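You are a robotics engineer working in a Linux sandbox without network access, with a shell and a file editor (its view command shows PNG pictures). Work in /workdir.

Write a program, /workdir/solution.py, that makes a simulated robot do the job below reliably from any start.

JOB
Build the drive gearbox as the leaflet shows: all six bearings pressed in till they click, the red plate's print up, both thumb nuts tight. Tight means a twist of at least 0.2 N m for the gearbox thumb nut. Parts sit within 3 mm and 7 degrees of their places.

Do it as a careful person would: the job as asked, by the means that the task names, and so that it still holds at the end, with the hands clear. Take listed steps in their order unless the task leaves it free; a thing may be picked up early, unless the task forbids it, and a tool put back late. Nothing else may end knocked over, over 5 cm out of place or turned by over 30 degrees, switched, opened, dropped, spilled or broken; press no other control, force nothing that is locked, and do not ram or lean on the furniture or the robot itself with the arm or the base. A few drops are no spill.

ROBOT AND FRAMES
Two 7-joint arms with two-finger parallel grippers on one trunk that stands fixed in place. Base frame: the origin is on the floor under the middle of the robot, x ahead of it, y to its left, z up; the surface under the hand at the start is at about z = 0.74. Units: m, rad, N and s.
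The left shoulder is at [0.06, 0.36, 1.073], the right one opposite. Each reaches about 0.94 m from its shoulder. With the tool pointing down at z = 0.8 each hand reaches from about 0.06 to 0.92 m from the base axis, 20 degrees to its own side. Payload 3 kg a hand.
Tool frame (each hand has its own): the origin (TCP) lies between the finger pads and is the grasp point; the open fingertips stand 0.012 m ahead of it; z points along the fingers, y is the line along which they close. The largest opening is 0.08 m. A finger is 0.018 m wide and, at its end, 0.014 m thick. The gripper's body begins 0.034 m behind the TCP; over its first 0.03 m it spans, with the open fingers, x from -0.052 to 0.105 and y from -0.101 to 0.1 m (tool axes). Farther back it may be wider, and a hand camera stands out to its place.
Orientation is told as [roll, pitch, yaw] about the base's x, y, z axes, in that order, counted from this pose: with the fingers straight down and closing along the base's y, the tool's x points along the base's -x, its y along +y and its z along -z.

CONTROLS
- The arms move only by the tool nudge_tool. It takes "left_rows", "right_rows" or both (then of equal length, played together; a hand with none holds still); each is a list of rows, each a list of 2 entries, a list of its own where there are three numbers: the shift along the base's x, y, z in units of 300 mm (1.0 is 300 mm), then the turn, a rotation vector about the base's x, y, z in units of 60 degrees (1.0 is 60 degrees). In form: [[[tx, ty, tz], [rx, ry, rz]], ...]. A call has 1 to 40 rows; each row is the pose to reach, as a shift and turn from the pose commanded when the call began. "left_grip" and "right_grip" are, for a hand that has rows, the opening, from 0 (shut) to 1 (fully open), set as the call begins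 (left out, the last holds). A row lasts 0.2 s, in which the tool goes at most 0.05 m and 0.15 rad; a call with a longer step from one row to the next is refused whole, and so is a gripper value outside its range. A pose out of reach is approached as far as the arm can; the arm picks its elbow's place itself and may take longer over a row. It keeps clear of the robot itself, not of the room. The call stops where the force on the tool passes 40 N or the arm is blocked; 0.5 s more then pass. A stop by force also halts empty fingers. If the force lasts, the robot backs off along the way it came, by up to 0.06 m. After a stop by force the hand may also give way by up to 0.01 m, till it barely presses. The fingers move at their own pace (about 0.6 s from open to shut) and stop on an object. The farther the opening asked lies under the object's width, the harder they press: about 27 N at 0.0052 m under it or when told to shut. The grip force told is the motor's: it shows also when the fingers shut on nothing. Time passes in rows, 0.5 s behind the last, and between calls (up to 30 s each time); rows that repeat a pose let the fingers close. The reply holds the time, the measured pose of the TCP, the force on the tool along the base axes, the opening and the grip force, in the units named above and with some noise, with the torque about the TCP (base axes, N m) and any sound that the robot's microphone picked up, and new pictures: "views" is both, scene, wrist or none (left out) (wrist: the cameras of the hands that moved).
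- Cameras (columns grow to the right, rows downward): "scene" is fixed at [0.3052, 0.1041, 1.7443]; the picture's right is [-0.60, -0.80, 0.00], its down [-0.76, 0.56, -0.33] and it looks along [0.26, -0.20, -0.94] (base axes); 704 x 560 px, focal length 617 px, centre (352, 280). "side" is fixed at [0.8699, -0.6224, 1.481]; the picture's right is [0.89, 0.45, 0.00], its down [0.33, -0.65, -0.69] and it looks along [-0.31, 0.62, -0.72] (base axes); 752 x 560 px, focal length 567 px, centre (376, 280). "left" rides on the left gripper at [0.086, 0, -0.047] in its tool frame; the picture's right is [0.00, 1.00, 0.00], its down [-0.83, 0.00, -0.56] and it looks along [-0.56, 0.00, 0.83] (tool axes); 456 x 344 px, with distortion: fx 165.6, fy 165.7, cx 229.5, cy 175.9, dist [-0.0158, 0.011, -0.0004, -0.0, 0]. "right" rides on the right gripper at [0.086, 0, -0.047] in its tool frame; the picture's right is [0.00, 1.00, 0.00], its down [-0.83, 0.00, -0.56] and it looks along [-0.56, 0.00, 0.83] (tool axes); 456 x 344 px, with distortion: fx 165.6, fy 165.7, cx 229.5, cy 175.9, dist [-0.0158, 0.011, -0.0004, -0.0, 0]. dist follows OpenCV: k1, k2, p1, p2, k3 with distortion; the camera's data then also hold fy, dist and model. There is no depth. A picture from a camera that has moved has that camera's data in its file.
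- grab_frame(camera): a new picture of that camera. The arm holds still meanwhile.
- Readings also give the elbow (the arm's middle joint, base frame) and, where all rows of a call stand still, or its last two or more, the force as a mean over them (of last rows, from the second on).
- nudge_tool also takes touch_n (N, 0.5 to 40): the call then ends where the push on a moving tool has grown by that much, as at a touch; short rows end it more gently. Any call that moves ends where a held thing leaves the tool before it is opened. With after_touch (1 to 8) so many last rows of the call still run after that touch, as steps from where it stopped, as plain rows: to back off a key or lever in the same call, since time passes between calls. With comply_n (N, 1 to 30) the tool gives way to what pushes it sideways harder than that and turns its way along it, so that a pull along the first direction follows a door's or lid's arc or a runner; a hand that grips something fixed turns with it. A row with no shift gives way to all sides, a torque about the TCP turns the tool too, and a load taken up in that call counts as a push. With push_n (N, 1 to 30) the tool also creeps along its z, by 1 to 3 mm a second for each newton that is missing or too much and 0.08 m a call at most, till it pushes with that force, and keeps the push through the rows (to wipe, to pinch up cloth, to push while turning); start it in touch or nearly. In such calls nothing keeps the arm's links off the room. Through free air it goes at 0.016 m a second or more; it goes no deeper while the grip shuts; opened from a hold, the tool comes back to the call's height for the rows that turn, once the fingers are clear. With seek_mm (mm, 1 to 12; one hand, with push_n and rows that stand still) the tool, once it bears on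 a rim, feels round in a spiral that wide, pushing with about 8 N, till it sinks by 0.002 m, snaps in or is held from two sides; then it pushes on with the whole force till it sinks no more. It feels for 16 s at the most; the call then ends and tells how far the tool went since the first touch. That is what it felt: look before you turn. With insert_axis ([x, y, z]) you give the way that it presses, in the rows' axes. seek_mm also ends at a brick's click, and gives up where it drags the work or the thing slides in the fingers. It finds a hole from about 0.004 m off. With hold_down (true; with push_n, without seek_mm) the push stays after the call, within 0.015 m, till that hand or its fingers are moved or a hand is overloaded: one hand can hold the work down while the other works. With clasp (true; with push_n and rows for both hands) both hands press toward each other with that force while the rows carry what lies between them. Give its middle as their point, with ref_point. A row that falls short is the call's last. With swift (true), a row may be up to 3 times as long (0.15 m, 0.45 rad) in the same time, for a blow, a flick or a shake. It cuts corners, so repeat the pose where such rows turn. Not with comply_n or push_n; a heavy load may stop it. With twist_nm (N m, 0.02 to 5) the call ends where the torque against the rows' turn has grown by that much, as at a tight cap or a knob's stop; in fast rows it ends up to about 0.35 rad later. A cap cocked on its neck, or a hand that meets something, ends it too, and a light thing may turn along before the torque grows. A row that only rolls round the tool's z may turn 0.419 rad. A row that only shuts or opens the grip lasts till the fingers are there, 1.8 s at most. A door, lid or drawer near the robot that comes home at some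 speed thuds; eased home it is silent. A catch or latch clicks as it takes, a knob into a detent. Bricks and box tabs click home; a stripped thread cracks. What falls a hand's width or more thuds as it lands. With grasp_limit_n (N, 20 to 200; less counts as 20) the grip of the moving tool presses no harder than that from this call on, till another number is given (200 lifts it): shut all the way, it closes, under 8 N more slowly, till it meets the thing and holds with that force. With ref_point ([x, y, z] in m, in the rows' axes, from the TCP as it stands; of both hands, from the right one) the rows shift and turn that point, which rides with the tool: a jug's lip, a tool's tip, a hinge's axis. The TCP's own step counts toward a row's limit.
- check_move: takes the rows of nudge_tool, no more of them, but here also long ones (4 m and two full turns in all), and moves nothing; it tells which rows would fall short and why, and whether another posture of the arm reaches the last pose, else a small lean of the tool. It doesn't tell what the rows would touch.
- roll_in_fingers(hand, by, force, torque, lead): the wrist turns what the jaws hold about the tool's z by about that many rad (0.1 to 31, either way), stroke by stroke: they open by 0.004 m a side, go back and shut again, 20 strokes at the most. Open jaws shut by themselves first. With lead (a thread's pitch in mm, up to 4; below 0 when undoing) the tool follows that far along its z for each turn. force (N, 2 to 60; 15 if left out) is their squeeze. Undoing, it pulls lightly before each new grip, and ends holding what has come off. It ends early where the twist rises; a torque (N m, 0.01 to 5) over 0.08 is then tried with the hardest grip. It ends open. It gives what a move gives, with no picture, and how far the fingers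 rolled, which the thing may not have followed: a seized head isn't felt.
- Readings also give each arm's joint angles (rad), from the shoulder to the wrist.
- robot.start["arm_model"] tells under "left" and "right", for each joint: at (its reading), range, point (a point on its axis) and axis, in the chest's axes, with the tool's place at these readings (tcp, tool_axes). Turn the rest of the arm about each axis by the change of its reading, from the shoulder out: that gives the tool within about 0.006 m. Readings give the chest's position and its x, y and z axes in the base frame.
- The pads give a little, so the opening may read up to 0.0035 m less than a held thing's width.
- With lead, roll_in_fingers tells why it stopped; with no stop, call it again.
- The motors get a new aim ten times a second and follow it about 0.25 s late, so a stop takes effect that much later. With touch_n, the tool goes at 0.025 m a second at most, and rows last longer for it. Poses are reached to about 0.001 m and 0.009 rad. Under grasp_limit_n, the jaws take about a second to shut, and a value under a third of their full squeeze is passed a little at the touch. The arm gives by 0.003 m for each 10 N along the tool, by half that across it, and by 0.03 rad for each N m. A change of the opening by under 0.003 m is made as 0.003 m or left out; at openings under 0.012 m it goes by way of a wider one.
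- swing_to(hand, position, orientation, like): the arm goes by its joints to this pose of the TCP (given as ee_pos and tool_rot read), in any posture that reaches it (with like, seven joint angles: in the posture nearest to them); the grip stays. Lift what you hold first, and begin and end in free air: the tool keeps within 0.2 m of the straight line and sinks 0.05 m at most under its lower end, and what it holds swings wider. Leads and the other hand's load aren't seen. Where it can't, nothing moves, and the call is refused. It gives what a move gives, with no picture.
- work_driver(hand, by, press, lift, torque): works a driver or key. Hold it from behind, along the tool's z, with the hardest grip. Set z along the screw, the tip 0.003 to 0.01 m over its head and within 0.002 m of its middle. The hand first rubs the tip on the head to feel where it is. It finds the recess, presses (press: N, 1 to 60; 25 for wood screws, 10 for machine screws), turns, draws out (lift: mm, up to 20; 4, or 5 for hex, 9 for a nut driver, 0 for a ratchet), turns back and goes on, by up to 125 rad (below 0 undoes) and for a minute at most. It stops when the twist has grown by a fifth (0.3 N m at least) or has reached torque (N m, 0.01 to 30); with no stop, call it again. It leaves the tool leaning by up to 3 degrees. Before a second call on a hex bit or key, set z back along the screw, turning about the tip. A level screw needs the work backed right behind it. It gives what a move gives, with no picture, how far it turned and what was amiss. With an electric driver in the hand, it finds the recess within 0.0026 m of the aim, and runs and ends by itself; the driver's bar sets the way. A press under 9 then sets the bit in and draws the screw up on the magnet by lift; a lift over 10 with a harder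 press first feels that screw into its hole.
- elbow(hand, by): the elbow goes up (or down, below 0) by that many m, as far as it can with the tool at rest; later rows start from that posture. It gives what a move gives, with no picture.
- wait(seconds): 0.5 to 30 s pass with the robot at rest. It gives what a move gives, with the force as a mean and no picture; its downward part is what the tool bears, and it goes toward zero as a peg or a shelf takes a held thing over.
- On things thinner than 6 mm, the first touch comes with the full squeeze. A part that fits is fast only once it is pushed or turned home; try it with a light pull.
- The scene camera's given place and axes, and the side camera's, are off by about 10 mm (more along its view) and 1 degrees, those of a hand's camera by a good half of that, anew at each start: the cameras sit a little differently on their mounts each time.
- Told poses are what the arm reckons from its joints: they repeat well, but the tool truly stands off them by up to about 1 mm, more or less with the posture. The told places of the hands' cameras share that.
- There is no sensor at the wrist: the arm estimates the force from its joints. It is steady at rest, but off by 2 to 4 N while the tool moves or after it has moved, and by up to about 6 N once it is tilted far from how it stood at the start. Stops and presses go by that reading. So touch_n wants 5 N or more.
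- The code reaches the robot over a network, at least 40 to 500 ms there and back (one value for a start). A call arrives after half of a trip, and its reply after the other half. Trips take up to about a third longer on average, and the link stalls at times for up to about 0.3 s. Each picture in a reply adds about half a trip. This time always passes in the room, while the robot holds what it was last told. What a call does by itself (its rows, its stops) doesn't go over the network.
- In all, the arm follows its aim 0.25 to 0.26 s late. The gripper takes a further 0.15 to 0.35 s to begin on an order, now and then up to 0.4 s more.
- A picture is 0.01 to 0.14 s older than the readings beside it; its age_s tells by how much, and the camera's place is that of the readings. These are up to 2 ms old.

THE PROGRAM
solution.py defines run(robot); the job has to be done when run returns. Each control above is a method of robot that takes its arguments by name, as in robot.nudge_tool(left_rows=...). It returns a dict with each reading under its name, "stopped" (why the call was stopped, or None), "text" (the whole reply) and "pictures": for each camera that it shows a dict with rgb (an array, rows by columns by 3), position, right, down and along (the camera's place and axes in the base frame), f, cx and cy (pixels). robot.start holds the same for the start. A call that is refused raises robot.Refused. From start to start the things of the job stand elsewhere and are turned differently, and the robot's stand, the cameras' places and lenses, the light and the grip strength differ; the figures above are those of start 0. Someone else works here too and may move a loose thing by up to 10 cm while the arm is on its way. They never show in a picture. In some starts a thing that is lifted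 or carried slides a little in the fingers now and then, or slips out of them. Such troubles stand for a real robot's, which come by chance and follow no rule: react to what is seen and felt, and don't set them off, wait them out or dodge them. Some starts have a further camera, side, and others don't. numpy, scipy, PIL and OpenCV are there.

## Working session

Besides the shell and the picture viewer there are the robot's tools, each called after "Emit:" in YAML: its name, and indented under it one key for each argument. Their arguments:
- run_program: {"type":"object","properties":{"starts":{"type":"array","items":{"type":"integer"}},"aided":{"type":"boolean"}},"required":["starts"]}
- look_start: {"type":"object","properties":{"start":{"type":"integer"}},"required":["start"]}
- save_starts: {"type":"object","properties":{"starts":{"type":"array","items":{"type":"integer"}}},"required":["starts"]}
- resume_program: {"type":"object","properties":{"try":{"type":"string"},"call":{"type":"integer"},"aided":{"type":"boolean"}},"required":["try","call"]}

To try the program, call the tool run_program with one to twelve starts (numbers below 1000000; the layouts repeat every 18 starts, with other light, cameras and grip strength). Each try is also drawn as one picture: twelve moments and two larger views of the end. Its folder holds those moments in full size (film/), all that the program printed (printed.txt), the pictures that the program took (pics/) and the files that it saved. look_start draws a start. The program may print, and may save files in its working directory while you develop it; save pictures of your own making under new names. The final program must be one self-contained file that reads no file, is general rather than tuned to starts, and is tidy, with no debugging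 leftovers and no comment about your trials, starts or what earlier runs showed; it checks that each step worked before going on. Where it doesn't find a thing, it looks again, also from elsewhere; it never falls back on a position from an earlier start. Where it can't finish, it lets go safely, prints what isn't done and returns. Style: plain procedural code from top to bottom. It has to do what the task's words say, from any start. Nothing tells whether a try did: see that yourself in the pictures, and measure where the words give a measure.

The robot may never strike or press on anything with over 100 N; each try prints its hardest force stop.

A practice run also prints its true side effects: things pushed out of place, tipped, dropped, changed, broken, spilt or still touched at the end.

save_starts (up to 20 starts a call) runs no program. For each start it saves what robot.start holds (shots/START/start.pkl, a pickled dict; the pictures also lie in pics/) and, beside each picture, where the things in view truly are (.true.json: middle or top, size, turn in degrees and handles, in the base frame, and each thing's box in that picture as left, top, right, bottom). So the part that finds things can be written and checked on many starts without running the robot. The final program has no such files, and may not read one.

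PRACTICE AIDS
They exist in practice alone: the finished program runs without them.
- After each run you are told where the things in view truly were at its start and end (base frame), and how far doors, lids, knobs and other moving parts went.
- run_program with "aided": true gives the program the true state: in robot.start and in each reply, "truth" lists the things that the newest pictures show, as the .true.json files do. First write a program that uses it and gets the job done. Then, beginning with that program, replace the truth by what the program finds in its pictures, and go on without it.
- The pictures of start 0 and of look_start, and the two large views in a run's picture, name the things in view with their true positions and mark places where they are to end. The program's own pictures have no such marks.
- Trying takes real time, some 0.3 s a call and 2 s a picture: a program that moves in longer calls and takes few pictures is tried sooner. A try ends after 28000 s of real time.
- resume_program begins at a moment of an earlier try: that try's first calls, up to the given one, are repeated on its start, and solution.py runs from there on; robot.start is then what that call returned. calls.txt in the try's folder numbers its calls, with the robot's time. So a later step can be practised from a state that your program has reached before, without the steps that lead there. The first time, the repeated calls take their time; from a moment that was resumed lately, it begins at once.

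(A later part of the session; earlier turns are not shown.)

```bash
cd /workdir; ls; ls src dev runs | head -100; wc -l src/*; grep -E 'STEPS|TWIST|AXIAL|ROLL|BASE|heard' runs/018_start*/out.txt | cut -c1-260 | tail -80
```

```text
build.sh
dev
pics
runs
shots
solution.py
src
start0
v
dev:
c1.py
c10.py
c2.py
c3.py
c4.py
c5.py
c6.py
c7.py
c8.py
c9.py
cal013.pkl
cal3l.npy
cal3r.npy
e1.py
e10.py
e11.py
e2.py
e3.py
e4.py
e5.py
e6.py
e7.py
e8.py
e9.py
ed.py
mont.py
pics.py
replay.py
s.sh
t1.py
t10.py
t11.py
t12.py
t13.py
t14.py
t2.py
t3.py
t4.py
t5.py
t6.py
t7.py
t8.py
t9.py
truth.py
vis0.py
wrap.py
x1.py
xlib.py

runs:
002_start3
003_start3
004_start3
005_start3
006_start3
007_start3
008_start3
009_start3
010_start3
011_start3
012_start3
013_start19
013_start22
013_start30
013_start9
015_start0
015_start4
015_start5
015_start9
016_start0
016_start13
016_start9
017_start0
017_start13
017_start9
018_start0
018_start13
018_start6
018_start9

src:
a_head.py
b_vision.py
c_motion.py
d_survey.py
e_plan.py
f_handle.py
g_run.py
  179 src/a_head.py
  200 src/b_vision.py
  193 src/c_motion.py
  224 src/d_survey.py
  123 src/e_plan.py
  220 src/f_handle.py
   64 src/g_run.py
 1203 total
runs/018_start0/out.txt: 352.5      STEPS turns 4.80 mean -0.01 [  0.  -3.   9.  -2.   2. -12.  -6.   2.   2.   0. -10.  -2.   2.  -5.  11.] z 807.9 Fz 0.3
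runs/018_start0/out.txt: 359.6      BASE s [ 536.9 -108.9  739.9 3055.8] [([0.534, -0.107, 0.771], 175.0)] None
runs/018_start0/out.txt: 383.7      STEPS turns 5.51 mean 0.03 [  1.   6.  -2.   9.  -4.  -5. -13. -12.  -7.  -1.   5.  25.  18.  20.   4.] z 809.1 Fz -0.2
runs/018_start0/out.txt: 390.8      BASE s [ 537.1 -109.8  739.5 3049.1] [([0.534, -0.108, 0.771], 175.0)] None
runs/018_start0/out.txt: 414.7      STEPS turns 6.23 mean 0.10 [15. 21. 10.  9.  2. 15.  7. -6.  6. 20. 10.  5. 16.  2. 16.] z 808.7 Fz 1.4
runs/018_start0/out.txt: 421.4      BASE s [ 537.2 -109.3  739.9 3049.9] [([0.534, -0.107, 0.771], 175.0)] None
runs/018_start0/out.txt: 434.7      STEPS slow mean 0.17 [23. 22. 22. 21. 19. 16.  9.  6.] z 808.6 Fz 1.9
runs/018_start0/out.txt: 439.7      STEPS fast mean 0.07 [ 17.  26. -14.  -4.   9.] z 807.9 Fz 1.7
runs/018_start0/out.txt: 450.1      TWIST 0.45 False 0.7961853071795861
runs/018_start0/out.txt: 459.4      TWIST 0.35 False 0.7901853071795863
runs/018_start0/out.txt: 466.3      TWIST 0.25 True 0.04199999999999937
runs/018_start0/out.txt: 470.4      BASE t [ 536.9 -108.4  739.8 3050.6] [([0.534, -0.106, 0.771], 175.0)] None
runs/018_start0/out.txt: 485.2      AXIAL [[810.8, 810.6999999999999, 810.6999999999999, 810.3000000000001, 809.6, 809.5, 809.5, 809.4], [5.0, 9.8, 14.3, 17.7, 21.3, 25.6, 30.3, 34.8]] grip 27.4
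runs/018_start0/out.txt: 501.5      STEPS undo mean -0.16 [-19.  -8. -22. -21. -20. -23. -11.  -6.] z 808.1 Fz 1.2
runs/018_start0/out.txt: 515.9      STEPS redo mean 0.18 [26. 32. 24. 21. 16. 22. 13. 11. 16.  8.  8. 15.] z 808.0 Fz 1.6
runs/018_start0/out.txt: 537.6      ROLL 0.25 ['fingers rolled: 0.995', 'strokes: 2']
runs/018_start0/out.txt: 545.5      ROLL 0.5 ['fingers rolled: 0.995', 'strokes: 1']
runs/018_start0/out.txt: 547.5      BASE end [ 537.6 -109.1  739.4 3040.8] [([0.535, -0.107, 0.771], 174.0)] 0.0010594930095869648
runs/018_start13/out.txt: 386.0      STEPS turns 4.86 mean 0.04 [ 2.  5.  2.  6. 15. -3. 18.  2. -3.  5. -4.  3.  2. 14.  0.] z 808.5 Fz 1.2
runs/018_start13/out.txt: 392.8      BASE s [502.1  39.4 739.3 649.7] [([0.503, 0.041, 0.771], 37.0)] None
runs/018_start13/out.txt: 418.6      STEPS turns 5.58 mean 0.07 [  1.  -1.   3. -20.   7. -11.  -2.   4.  11.  27.  28.  12.  29.  23.  -4.] z 809.9 Fz 2.1
runs/018_start13/out.txt: 426.2      BASE s [502.7  40.  739.3 642. ] [([0.503, 0.041, 0.771], 37.0)] None
runs/018_start13/out.txt: 451.1      STEPS turns 6.29 mean 0.24 [22. 22. 35.  9.  5. 46. 22. 26. 27. 25. 36. 29. 17. 24. 19.] z 809.9 Fz 4.0
runs/018_start13/out.txt: 457.7      BASE s [502.7  39.8 739.  641.8] [([0.503, 0.041, 0.771], 37.0)] None
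runs/018_start13/out.txt: 472.0      STEPS slow mean 0.31 [26. 35. 39. 46. 39. 17. 21. 27.] z 808.8 Fz 0.1
runs/018_start13/out.txt: 478.5      STEPS fast mean 0.23 [15. 43. 18. 34.  4.] z 809.0 Fz 1.7
runs/018_start13/out.txt: 489.5      TWIST 0.45 False 0.7919999999999996
runs/018_start13/out.txt: 496.9      TWIST 0.35 True 0.15799999999999959
runs/018_start13/out.txt: 504.7      TWIST 0.25 True 0.2040000000000003
runs/018_start13/out.txt: 508.9      BASE t [502.1  39.5 739.2 647.8] [([0.503, 0.041, 0.771], 37.0)] None
runs/018_start13/out.txt: 524.9      AXIAL [[810.9, 810.8, 810.8, 810.8, 809.6999999999999, 809.6999999999999, 809.6, 809.6], [5.9, 9.0, 13.7, 18.7, 21.6, 25.4, 30.0, 35.1]] grip 40.7
runs/018_start13/out.txt: 541.6      STEPS undo mean -0.22 [-11. -21.   0. -23. -25. -31. -33. -31.] z 808.2 Fz 1.1
runs/018_start13/out.txt: 556.4      STEPS redo mean 0.22 [ 6.  7. 36. 22. 24. 20. 14. 38. 22. 29. 25. 23.] z 808.3 Fz 1.7
runs/018_start13/out.txt: 574.2      ROLL 0.25 ['fingers rolled: 0.017', 'strokes: 2', 'stopped: the twist at the wrist rose to the torque asked for']
runs/018_start13/out.txt: 582.1      ROLL 0.5 ['fingers rolled: 0.995', 'strokes: 1']
runs/018_start13/out.txt: 584.2      BASE end [501.7  38.5 739.5 641.5] [([0.503, 0.041, 0.771], 37.0)] 0.0006435877124745248
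runs/018_start6/out.txt: 426.8      STEPS turns 4.79 mean 0.11 [17. 15.  8.  8.  0. 10. 12. -4.  5. 17. 19.  7. 17. 15. 17.] z 807.5 Fz -0.2
runs/018_start6/out.txt: 433.2      BASE s [ 501.9  -76.9  741.  3104.4] [([0.5, -0.078, 0.771], 177.0)] None
runs/018_start6/out.txt: 454.2      STEPS turns 5.51 mean 0.15 [-1. 17. 21.  7. 15.  4.  0.  4. 15. 22. 24. 23. 20. 30. 20.] z 808.1 Fz -0.2
runs/018_start6/out.txt: 459.9      BASE s [ 501.5  -77.1  740.4 3110.5] [([0.5, -0.077, 0.771], 178.0)] None
runs/018_start6/out.txt: 480.8      STEPS turns 6.22 mean 0.27 [11. 34. 38. 19. 18. 22. 27. 24. 37. 33. 33. 17. 36. 36. 14.] z 807.4 Fz -2.0
runs/018_start6/out.txt: 486.6      BASE s [ 501.7  -77.   740.5 3101.9] [([0.5, -0.078, 0.771], 177.0)] None
runs/018_start6/out.txt: 498.8      STEPS slow mean 0.29 [35. 19. 14. 32. 44. 27. 30. 30.] z 808.3 Fz 0.0
runs/018_start6/out.txt: 503.4      STEPS fast mean 0.24 [34. 29. 34. 13. 11.] z 807.6 Fz -0.4
runs/018_start6/out.txt: 513.8      TWIST 0.45 False 0.7971853071795856
runs/018_start6/out.txt: 519.7      TWIST 0.35 True 0.05700000000000083
runs/018_start6/out.txt: 525.9      TWIST 0.25 True 0.08099999999999907
runs/018_start6/out.txt: 529.4      BASE t [ 501.   -76.4  740.3 3107.8] [([0.5, -0.077, 0.771], 177.0)] None
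runs/018_start6/out.txt: 543.0      AXIAL [[810.6, 810.6, 810.6, 809.8, 809.6999999999999, 809.6, 809.5, 809.5], [3.4, 7.9, 12.6, 16.0, 20.5, 25.0, 28.9, 33.8]] grip 32.2
runs/018_start6/out.txt: 558.0      STEPS undo mean -0.03 [  6. -14.  -4.  -8.  10. -16.  -4.   7.] z 808.5 Fz -1.0
runs/018_start6/out.txt: 571.0      STEPS redo mean 0.32 [40. 30. 22. 41. 29. 33. 33. 32. 25. 36. 31. 26.] z 808.3 Fz 0.2
runs/018_start6/out.txt: 592.8      ROLL 0.25 ['fingers rolled: 0.995', 'strokes: 2']
runs/018_start6/out.txt: 601.1      ROLL 0.5 ['fingers rolled: 0.995', 'strokes: 1']
runs/018_start6/out.txt: 603.0      BASE end [ 501.1  -76.4  739.2 3092.3] [([0.499, -0.077, 0.771], 177.0)] 0.0014430284849602515
runs/018_start9/out.txt: 345.5      STEPS turns 5.32 mean -0.09 [-18. -13. -11. -12.  -6. -16.   7.  -8.  -4.  -5. -20. -21.  -8. -12.  11.] z 808.6 Fz -1.0
runs/018_start9/out.txt: 351.7      BASE s [ 481.6 -242.2  740.4  -63.2] [([0.482, -0.242, 0.771], -3.0)] None
```

```bash
cd /workdir; cat dev/x1.py
```

```text
_ALL = list(LEAFLET)
_CAP = 700
_advance = advance
def advance(job):
    """skips to standoffs, plate and one nut, while all parts stay known"""
    _advance(job)
_lacking = lacking
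def lacking(job, kind):
    have = job.parts + ([job.held] if job.held else [])
    return sum(s.kind == kind for s in _ALL if s not in job.done) - sum(part.kind == kind for part in have)
for _s in _ALL: _s.at = _s.at
_ALL = [SimpleNamespace(kind=s.kind, n=i) for i, s in enumerate(_ALL)]
def lacking(job, kind):
    have = job.parts + ([job.held] if job.held else [])
    return sum(s.kind == kind for s in _ALL) - sum(s.kind == kind for s in job.done) - sum(part.kind == kind for part in have)
LEAFLET[:] = [LEAFLET[i] for i in (12, 13, 14, 18)]
def tighten(job, step):
    hand = job.busy
    least, greatest = yaws_at(hand, job.aim[hand], 2)
    xy = job.aim[hand][:2].copy(); z = where(job, hand)[2]; width = KIT['nut'].width
    job.held = None
    def at(z, yaw): return tool([*xy, z], yaw)
    def T(): return job.read[hand + '_wrist_torque'][2]
    def look(tag):
        view = hand_view(job, hand); fit_base(job, view)
        _log('BASE', tag, _f(job.base), [(t['centre'], t['yaw']) for t in _D.truth if 'base' in t['name']], height_error(job, step, view))
    def regrip(z, yaw):
        here = where(job, hand)
        move(job, hand, (at(here[2], here[3]), 0.02), rest=1)
        move(job, hand, opening=width + 8 * MM)
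        move(job, hand, (at(z, job.aim[hand][3]), NEAR), (at(z, yaw), NEAR), turn_rate=2.0)
    def steps(tag, n, by, rate=0.7):
        out = []
        for k in range(n):
            move(job, hand, (job.aim[hand] - [0, 0, 0, by, 0, 0], NEAR), turn_rate=rate); out.append(T())
        _log('STEPS', tag, 'mean %.2f' % np.mean(out), np.array(out) * 100, 'z %.1f' % (where(job, hand)[2] * 1e3), 'Fz %.1f' % job.read[hand + '_contact_force'][2])
    total = 0; Z = 0.8085
    while total < 4.6 * 2 * np.pi:
        y = job.aim[hand][3]
        move(job, hand, (at(z - 2 * MM, y), 0.02)); move(job, hand, (at(z - 2 * MM, least), NEAR), turn_rate=2.0)
        total += y - least; z = Z
        regrip(Z, greatest); move(job, hand, opening=0)
    for k in range(3):
        steps('turns %.2f' % (total / 2 / np.pi), 15, 0.3); total += 4.5
        regrip(Z, greatest); look('s'); move(job, hand, opening=0)
    steps('slow', 8, 0.05, 0.1); steps('fast', 5, 0.4, 2.0)
    for nm in (0.45, 0.35, 0.25):
        regrip(Z, greatest); move(job, hand, opening=0); y = where(job, hand)[3]
        stop = move(job, hand, (job.aim[hand] - [0, 0, 0, 0.8, 0, 0], NEAR), turn_rate=0.4, twist_nm=nm); _log('TWIST', nm, stop, y - where(job, hand)[3])
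    regrip(0.8105, greatest); look('t'); move(job, hand, opening=0); out = []
    for k in range(9):
        move(job, hand, (job.aim[hand] - [0, 0, 0.002, 0, 0, 0], 0.01), rest=2); out.append((where(job, hand)[2] * 1e3, job.read[hand + '_contact_force'][2]))
        if out[-1][0] < 805 or out[-1][1] > 33: break
    _log('AXIAL', np.array(out).T.tolist(), 'grip', job.read[hand + '_gripper_force'])
    regrip(Z, greatest - 2); move(job, hand, opening=0)
    steps('undo', 8, -0.08, 0.4); steps('redo', 12, 0.08, 0.4)
    regrip(Z, greatest - 1.5)
    for nm in (0.25, 0.5):
        r = job.robot.roll_in_fingers(hand=hand, by=1.0, force=60, torque=nm, lead=1); note(job, r); job.aim[hand] = where(job, hand)
        _log('ROLL', nm, [l for l in r['text'].split('\n') if not l.startswith(('left_', 'right_', 'chest', 'time:', 'left joints', 'right joints'))])
    move(job, hand, (at_height(job.aim[hand], 0.85), NEAR)); look('end')
    return True
```

```bash
cd /workdir; cat src/a_head.py src/b_vision.py
```

```text
"""Builds the drive gearbox of the leaflet with two arms, the scene camera and the hand cameras."""
from types import SimpleNamespace

import cv2
import numpy as np
from scipy import ndimage
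from scipy.optimize import least_squares
from scipy.spatial import cKDTree
from scipy.spatial.transform import Rotation

MM = 0.001
TABLE = 0.74
RACK, STAND = 0.747, 0.754   # the heights at which the long shaft and the plate are laid out


# ---------------------------------------------------------------- the kit
# A shape is an array of upright rounded boxes, one a row: x, y, half length and half width of
# the straight sides, corner radius, bottom, top. A row without height is a line on a face.

def disc(radius, bottom, top=None, x=0.0, y=0.0):
    return [x, y, 0, 0, radius, bottom, bottom if top is None else top]


def shape(*rows):
    return np.array(rows, float).reshape(-1, 7) * MM


def ring_part(colour, radius, height, bore, width, hold=16.5):
    return SimpleNamespace(colour=colour, radius=radius * MM, height=height * MM, bore=bore * MM,
                           width=width * MM, hold=hold * MM,
                           shape=shape(disc(radius, 0, height), disc(bore, height)))


def shaft_part(height, hold):
    return SimpleNamespace(colour='grey', radius=7.3 * MM, height=height * MM, bore=0.0,
                           width=12.7 * MM, hold=hold * MM,
                           shape=shape(disc(4.75, 0, 10.5), disc(6.8, 10.5, 36), disc(4.75, 36, height - 0.6),
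                                       disc(4.2, height)))


# width: between the fingers; hold: height of the TCP over the part's foot when it is gripped
KIT = {
    'bearing': ring_part('grey', 15.7, 9, 4.85, 30.3, hold=17),
    'short shaft': shaft_part(48, hold=35),
    'long shaft': shaft_part(66, hold=40),
    'small black gear': ring_part('dark', 12.5, 12, 6.85, 23.3),
    'large black gear': ring_part('dark', 27.5, 12, 6.85, 54.3),
    'small bronze gear': ring_part('bronze', 15, 12, 6.85, 28.6),
    'large bronze gear': ring_part('bronze', 25, 12, 6.85, 49.2),
    'spacer': ring_part('light', 10.5, 13.5, 6.85, 19.6),
    'standoff': ring_part('blue', 7.8, 29.4, 3.15, 15.0, hold=28),
    'nut': ring_part('green', 12.6, 13, 3.15, 24.4, hold=17.5),
}
KIT['bearing'].shape = shape(disc(14.25, 0, 7), disc(15.7, 7, 9), disc(11.7, 9), disc(9.2, 9), disc(4.85, 9))

# The frames of the base and of the plate lie in the middle hole, with x toward OUT.
SPOTS = {'IN': (-40.5, 0), 'MID': (0, 0), 'OUT': (40.5, 0), 'IN stud': (-75.8, -14), 'OUT stud': (82.2, 14)}
HOLES, STUDS = ('IN', 'MID', 'OUT'), ('IN stud', 'OUT stud')
KIT['base'] = SimpleNamespace(
    colour='dark', height=14 * MM,
    shape=shape([2.3, 0, 91, 30, 6, 6, 14], *[disc(14.35, 14, None, *SPOTS[s]) for s in HOLES],
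                *[disc(2.6, 14, 63.3, *SPOTS[s]) for s in STUDS]))
KIT['plate'] = SimpleNamespace(
    colour='red', height=6 * MM, width=16.8 * MM, hold=13.9 * MM,
    shape=shape([3.2, 0, 88, 23, 6, 0, 6], *[disc(14.2, 6, None, *SPOTS[s]) for s in HOLES],
                *[disc(2.85, 6, None, *SPOTS[s]) for s in STUDS]))


def step(kind, spot, entry, release, seat):
    """Heights of the part's foot: where it first meets its place, is let go, and ends."""
    return SimpleNamespace(kind=kind, spot=spot, at=np.array([*SPOTS[spot], 0]) * MM,
                           entry=entry * MM, release=release * MM, seat=seat * MM)


LEAFLET = [
    *[step('bearing', spot, 14, 12, 7.5) for spot in HOLES],
    step('short shaft', 'IN', 16.5, 6, 6),
    step('short shaft', 'MID', 16.5, 6, 6),
    step('long shaft', 'OUT', 16.5, 6, 6),
    step('small black gear', 'IN', 54, 16.5, 16.5),
    step('large black gear', 'MID', 54, 16.5, 16.5),
    step('spacer', 'OUT', 72, 29, 16.5),
    step('spacer', 'IN', 54, 28.5, 28.5),
    step('small bronze gear', 'MID', 54, 28.5, 28.5),
    step('large bronze gear', 'OUT', 72, 30, 30),
    *[step('standoff', spot, 63.3, 14, 14) for spot in STUDS],
    step('plate', 'MID', 63.3, 56, 43.4),
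    step('bearing', 'IN', 54, 48, 43),
    step('bearing', 'MID', 54, 48, 43),
    step('bearing', 'OUT', 72, 48, 43),
    *[step('nut', spot, 63.3, 56.5, 49.4) for spot in STUDS],
]
SHOULDER = 42 * MM   # where the hexagon of a seated shaft ends


# ---------------------------------------------------------------- geometry
# A pose is x, y, z of the foot, and yaw.

def about_z(angle):
    return Rotation.from_euler('z', angle).as_matrix()


def wrapped(angle):
    return (angle + np.pi) % (2 * np.pi) - np.pi


def placed(points, pose):
    return np.asarray(points) @ about_z(pose[3]).T + pose[:3]


def outside(row, x, y):
    """How far x, y lie outside the footprint of one row of a shape."""
    return np.hypot(np.maximum(abs(x - row[0]) - row[2], 0), np.maximum(abs(y - row[1]) - row[3], 0)) - row[4]


def rim(row):
    """Points round the footprint of one row of a shape, and their outward normals."""
    x, y, half_x, half_y, radius = row[:5]
    count = 4 * int(np.clip(radius / MM, 3, 12))
    angle = (np.arange(count) + 0.5) * 2 * np.pi / count
    normals = np.c_[np.cos(angle), np.sin(angle)]
    points = np.sign(normals) * [half_x, half_y] + radius * normals
    for normal in np.array([[1, 0], [-1, 0], [0, 1], [0, -1]]):
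        along = abs(normal[::-1]) * [half_x, half_y]
        side = np.linspace(-along, along, int(along.sum() / MM)) + normal * [half_x + radius, half_y + radius]
        points, normals = np.vstack([points, side]), np.vstack([normals, np.tile(normal, (len(side), 1))])
    return points + [x, y], normals


def shifted(solids, by):
    return solids + [by[0], by[1], 0, 0, 0, by[2], by[2]]


def tops(solids):
    """Points all over the tops of the solids."""
    points = []
    for row in solids[solids[:, 6] > solids[:, 5]]:
        reach = row[2:4] + row[4]
        x, y = np.mgrid[-reach[0]:reach[0]:4 * MM, -reach[1]:reach[1]:4 * MM].reshape(2, -1) + row[:2, None]
        xy = np.vstack([np.c_[x, y][outside(row, x, y) < 0], rim(row)[0]])
        points.append(np.c_[xy, np.full(len(xy), row[6])])
    return np.vstack(points)


def hidden(points, eye, solids):
    """Which points the solids hide from the eye."""
    result = np.zeros(len(points), bool)
    for row in solids[solids[:, 6] > solids[:, 5]]:
        low = np.maximum(points[:, 2] + 0.5 * MM, row[5])
        heights = np.linspace(low, row[6], 4 + int((row[6] - row[5]) / (2 * MM)))
        share = (heights - points[:, 2]) / (eye[2] - points[:, 2])
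        x, y = (points[:, k] + share * (eye[k] - points[:, k]) for k in (0, 1))
        result |= (low < row[6]) & (outside(row, x, y) < -0.5 * MM).any(axis=0)
    return result


def contours(solids, eye):
    """Points on the edges of the solids that face the eye, and the edges' directions."""
    points, tangents = [], []
    for row in solids:
        xy, normals = rim(row)
        along = np.c_[-normals[:, 1], normals[:, 0], np.zeros(len(xy))]
        points.append(np.c_[xy, np.full(len(xy), row[6])])
        tangents.append(along)
        if row[6] == row[5]:
            continue
        facing = np.sum((eye[:2] - xy) * normals, axis=1) > 0
        points.append(np.c_[xy, np.full(len(xy), row[5])][facing][::2])
        tangents.append(along[facing][::2])
        toward = eye[:2] - row[:2]
        if row[2] == 0 and np.hypot(*toward) > 2 * row[4]:
            heights = np.arange(row[5] + MM, row[6], 1.5 * MM)
            for side in (-1, 1):
                angle = np.arctan2(toward[1], toward[0]) + side * np.arccos(row[4] / np.hypot(*toward))
                foot = row[:2] + row[4] * np.array([np.cos(angle), np.sin(angle)])
                points.append(np.c_[np.tile(foot, (len(heights), 1)), heights])
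                tangents.append(np.tile([0, 0, 1.0], (len(heights), 1)))
    return np.vstack(points), np.vstack(tangents)


# ---------------------------------------------------------------- seeing

def as_view(picture, error=np.zeros(6)):
    """A picture with its camera's pose, corrected by a shift and a turn in the camera's axes."""
    u, _, vt = np.linalg.svd(np.array([picture['right'], picture['down'], picture['along']], float).T)
    axes = u @ vt
    return SimpleNamespace(picture=picture, eye=np.array(picture['position']) + axes @ error[:3],
                           axes=axes @ Rotation.from_rotvec(error[3:]).as_matrix(), tones=None, edges=None)


def project(view, points):
    picture = view.picture
    local = (np.asarray(points) - view.eye) @ view.axes
    depth = np.maximum(local[..., 2], MM)
    x, y = local[..., 0] / depth, local[..., 1] / depth
    k1, k2, p1, p2, k3 = picture.get('dist', (0, 0, 0, 0, 0))
    r2 = np.minimum(x * x + y * y, 4)
    radial = 1 + r2 * (k1 + r2 * (k2 + r2 * k3))
    x, y = (x * radial + 2 * p1 * x * y + p2 * (r2 + 2 * x * x),
            y * radial + 2 * p2 * x * y + p1 * (r2 + 2 * y * y))
    return np.stack([picture['f'] * x + picture['cx'], picture.get('fy', picture['f']) * y + picture['cy']], -1)


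def in_picture(view, pixels, margin=2):
    rows, columns = view.picture['rgb'].shape[:2]
    return np.all((pixels >= margin) & (pixels <= [columns - 1 - margin, rows - 1 - margin]), axis=-1)


def sample(image, pixels, method=cv2.INTER_LINEAR):
    return cv2.remap(image, pixels.astype(np.float32), None, method, borderMode=cv2.BORDER_REPLICATE)


def ramp(value, start, end):
    return np.clip((value - start) / (end - start), 0, 1)


def tones(view):
    """Log brightness, blueness and greenness of each pixel, less those of the table's wood."""
    if view.tones is None:
        log = np.log(cv2.GaussianBlur(view.picture['rgb'].astype(np.float32), (0, 0), 0.7) + 8)
        red, green, blue = log[..., 0], log[..., 1], log[..., 2]
        image = np.dstack([log.mean(axis=2), blue - red, green - (red + blue) / 2])
        some = image[::3, ::3].reshape(-1, 3)
        wood = np.array([0, -0.62, 0.1])
        for spread in (0.3, 0.15, 0.1):
            near = np.hypot(some[:, 1] - wood[1], 3 * (some[:, 2] - wood[2])) < spread
            wood = np.median(some[near], axis=0) if near.any() else wood
        view.tones = (image - wood).astype(np.float32)
    return view.tones


def top_view(view, middle, half, z, step):
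    """The level plane at height z round `middle`, as maps of each colour; rows run along x."""
    x, y = (middle[k] + step * np.arange(-round(half[k] / step), round(half[k] / step) + 1) for k in (0, 1))
    pixels = project(view, np.stack(np.broadcast_arrays(x[:, None], y[None, :], z), -1))
    seen = in_picture(view, pixels)
    bright, blue, green = np.moveaxis(sample(tones(view), pixels), 2, 0)
    wood = seen & (abs(blue) < 0.1) & (abs(green) < 0.05)
    bright = bright - (np.median(bright[wood]) if wood.mean() > 0.1 else 0)
    maps = {'green': ramp(green, 0.15, 0.3) * ramp(blue, 0, 0.2),
            'red': ramp(green, -0.16, -0.28) * ramp(blue, -0.05, -0.2),
            'bronze': ramp(blue, -0.08, -0.2) * ramp(green, 0.04, 0.1)}
    maps['blue'] = ramp(blue, 0.58, 0.8) * (1 - maps['green'])
    coloured = np.max(list(maps.values()), axis=0)
    maps['grey'] = ramp(blue, 0.08, 0.3) * (1 - coloured)
    maps['dark'] = np.maximum(maps['grey'] * ramp(bright, -0.1, -0.35), ramp(bright, -0.7, -1.0) * (1 - coloured))
    maps['light'] = maps['grey'] * ramp(bright, -0.6, -0.3)
    maps['thing'] = np.max([coloured, maps['grey'], maps['dark']], axis=0)
    maps = {name: (image * seen).astype(np.float32) for name, image in maps.items()}
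    return dict(maps, bright=bright.astype(np.float32), warmth=-blue, seen=seen, x=x, y=y)


def mean_over(image, mask):
    return cv2.filter2D(image, -1, (mask / mask.sum()).astype(np.float32), borderType=cv2.BORDER_REPLICATE)


def match_part(view, kind, middle, half, foot, step=MM):
    """How well an upright part of this kind fits at each place within `half` of `middle`."""
    part = KIT[kind]
    top = foot + part.height
    circles = []
    for row in part.shape[part.shape[:, 6] > part.shape[:, 5]]:
        for z in np.linspace(row[5], row[6], 8):
            scale = (view.eye[2] - top) / (view.eye[2] - foot - z)
            circles.append([*((np.array(middle[:2]) - view.eye[:2]) * (scale - 1)), row[4] * scale])
    circles = np.array(circles)
    margin = int((np.abs(circles[:, :2]).max() + part.radius + 6 * MM) / step) + 1
    x, y = np.mgrid[-margin:margin + 1, -margin:margin + 1] * step
    radius = np.hypot(x, y)
    off_body = np.min([np.hypot(x - c[0], y - c[1]) - c[2] for c in circles], axis=0)
    maps = top_view(view, middle, [half + margin * step] * 2, top, step)
    if 'shaft' in kind:
        shoulder = circles[15]
        off_shoulder = np.hypot(x - shoulder[0], y - shoulder[1]) - shoulder[2]
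        off_journal = np.min([np.hypot(x - c[0], y - c[1]) - c[2] for c in circles[16:]], axis=0)
        around = (off_body > 1.5 * MM) & (np.minimum(off_shoulder, off_journal) < 5 * MM)
        score = (0.6 * mean_over(maps['grey'], radius < 4 * MM)
                 + 0.4 * mean_over(maps['grey'], (off_shoulder < 0) & (off_journal > 0))
                 - mean_over(maps['thing'], around))
    else:
        face = (radius > part.bore + 0.5 * MM) & (radius < part.radius - MM)
        score = (mean_over(maps[part.colour], face)
                 - mean_over(maps['thing'], (off_body > 2 * MM) & (off_body < 5 * MM)))
        score -= 0.3 * (1 - mean_over(maps[part.colour], face & (radius > part.radius - 3 * MM)))
        if part.colour in ('grey', 'dark'):
            rings = (abs(radius - 7 * MM) < MM) | (abs(radius - 13.7 * MM) < MM)
            seal = mean_over(maps['bright'], rings) - mean_over(maps['bright'], abs(radius - 10.4 * MM) < MM)
            score *= ramp(seal, -0.05, 0.15) if kind == 'bearing' else 1
    inner = slice(margin, -margin)
    return score[inner, inner], maps['x'][inner], maps['y'][inner]


def edges(view):
    """Edge strength across each of eight directions, as eight pictures one under the other."""
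    if view.edges is None:
        rgb = cv2.GaussianBlur(view.picture['rgb'].astype(np.float32), (0, 0), 0.6) + 8
        colour = cv2.GaussianBlur(rgb, (0, 0), 1.5)
        colour /= np.linalg.norm(colour, axis=2, keepdims=True)
        level = cv2.GaussianBlur(np.linalg.norm(rgb, axis=2), (0, 0), 6)[..., None]
        slopes = []
        for dx, dy in ((1, 0), (0, 1)):
            slope = cv2.Sobel(rgb, -1, dx, dy, scale=1 / 8) / level
            slopes.append(3 * slope - 2 * colour * np.sum(slope * colour, axis=2, keepdims=True))
        xx, xy, yy = (np.sum(slopes[i] * slopes[j], axis=2) for i, j in ((0, 0), (0, 1), (1, 1)))
        layers = []
        for angle in np.arange(8) * np.pi / 8:
            c, s = float(np.cos(angle)), float(np.sin(angle))
            strength = np.sqrt(np.maximum(c * c * xx + 2 * c * s * xy + s * s * yy, 0))
            layers.append(strength / (strength + 0.12))
        view.edges = np.vstack(layers)
    return view.edges


def align(view, solids, pose, spread, others=shape(), wanted=None):
    """Moves the pose by up to `spread` till the edges of the solids lie on those of the picture.

    `others` are solids in the same frame that only hide; `wanted` picks among pixels. Returns
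    the pose and how much stronger the edges are on the contours than just beside them.
    """
    pose, spread = np.array(pose, float), np.array(spread, float)
    rows = view.picture['rgb'].shape[0]
    free = np.flatnonzero(spread)
    for coarse in (True, False):
        eye = (view.eye - pose[:3]) @ about_z(pose[3])
        points, tangents = contours(solids, eye)
        pixels = project(view, placed(points, pose))
        keep = in_picture(view, pixels, 6) & ~hidden(points, eye, np.vstack([solids, others]))
        keep &= wanted(pixels) if wanted else True
        if keep.sum() < 12:
            return pose, 0.0
        points, tangents, pixels = points[keep], tangents[keep], pixels[keep]
        along = project(view, placed(points + 1e-4 * tangents, pose)) - pixels
        across = np.arctan2(along[:, 0], -along[:, 1])
        layer = np.c_[np.zeros(len(points)), np.round(across * 8 / np.pi) % 8 * rows]
        rates = np.array([(project(view, placed(points, pose + 1e-5 * np.eye(4)[k])) - pixels) / 1e-5 for k in free])
        pixel_step = 1 / np.percentile(np.linalg.norm(rates, axis=2), 90, axis=1)
        move = np.zeros(len(free))
        for step, counts in ([(1.0, np.minimum(np.ceil(spread[free] / pixel_step), 14))] if coarse else
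                             [(size, [2] * len(free)) for size in (0.6, 0.25, 0.1)]):
            ranges = [np.arange(-n, n + 1) * step * size for n, size in zip(counts, pixel_step)]
            tries = move + np.stack(np.meshgrid(*ranges), -1).reshape(-1, len(free))
            method = cv2.INTER_LINEAR if coarse else cv2.INTER_CUBIC
            scores = [sample(edges(view), np.clip(pixels + np.tensordot(some, rates, 1), 0, [1e4, rows - 1]) + layer,
                             method).mean(axis=1) for some in np.array_split(tries, 1 + len(tries) // 2000)]
            move = tries[np.concatenate(scores).argmax()]
        pose[free] += move
    offsets = np.array([0, -3, 3])[:, None, None] * np.c_[np.cos(across), np.sin(across)]
    on, *beside = sample(edges(view), pixels + np.tensordot(move, rates, 1) + offsets + layer).mean(axis=1)
    return pose, float(on - np.mean(beside))


def find_part(view, kind, guess, within, wanted=None):
    """The pose of an upright part of this kind near the guess, and its score."""
    score, x, y = match_part(view, kind, guess, within, guess[2])
    i, j = np.unravel_index(score.argmax(), score.shape)
    pose, _ = align(view, KIT[kind].shape, [x[i], y[j], guess[2], 0], [1.5 * MM, 1.5 * MM, 0, 0], wanted=wanted)
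    return pose, float(score[i, j])


def find_slab(view, kind, guess, within, colours=(), wanted=None):
    """The pose of the base or the plate near the guess, and its score."""
    slab, step = KIT[kind], 2.5 * MM
    outline, margin = slab.shape[0], int(0.115 / step)
    maps = top_view(view, guess, [within + margin * step] * 2, guess[2] + slab.height, step)
    image = np.max([maps[colour] for colour in (slab.colour, *colours)], axis=0)
    x, y = np.mgrid[-margin:margin + 1, -margin:margin + 1] * step
    best, middle, yaw = -np.inf, None, None
    for angle in np.radians(np.arange(0, 180, 3)):
        u, v = x * np.cos(angle) + y * np.sin(angle), y * np.cos(angle) - x * np.sin(angle)
        off = outside(outline, u + outline[0], v)
        face = (off < -2 * MM) & ((abs(u) > 60 * MM) | (abs(v) > 16 * MM))
        score = mean_over(image, face) - mean_over(image, (off > 4 * MM) & (off < 11 * MM))
        score = score[margin:-margin, margin:-margin]
        i, j = np.unravel_index(score.argmax(), score.shape)
        if score[i, j] > best:
            best, middle, yaw = float(score[i, j]), [maps['x'][i + margin], maps['y'][j + margin], guess[2]], angle
    fits = [align(view, slab.shape, [*placed([-outline[0], 0, 0], [*middle, turn]), turn],
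                  [7 * MM, 7 * MM, 0, 0.06], wanted=wanted) for turn in (yaw, yaw - np.pi)]
    return max(fits, key=lambda fit: fit[1])[0], best
```

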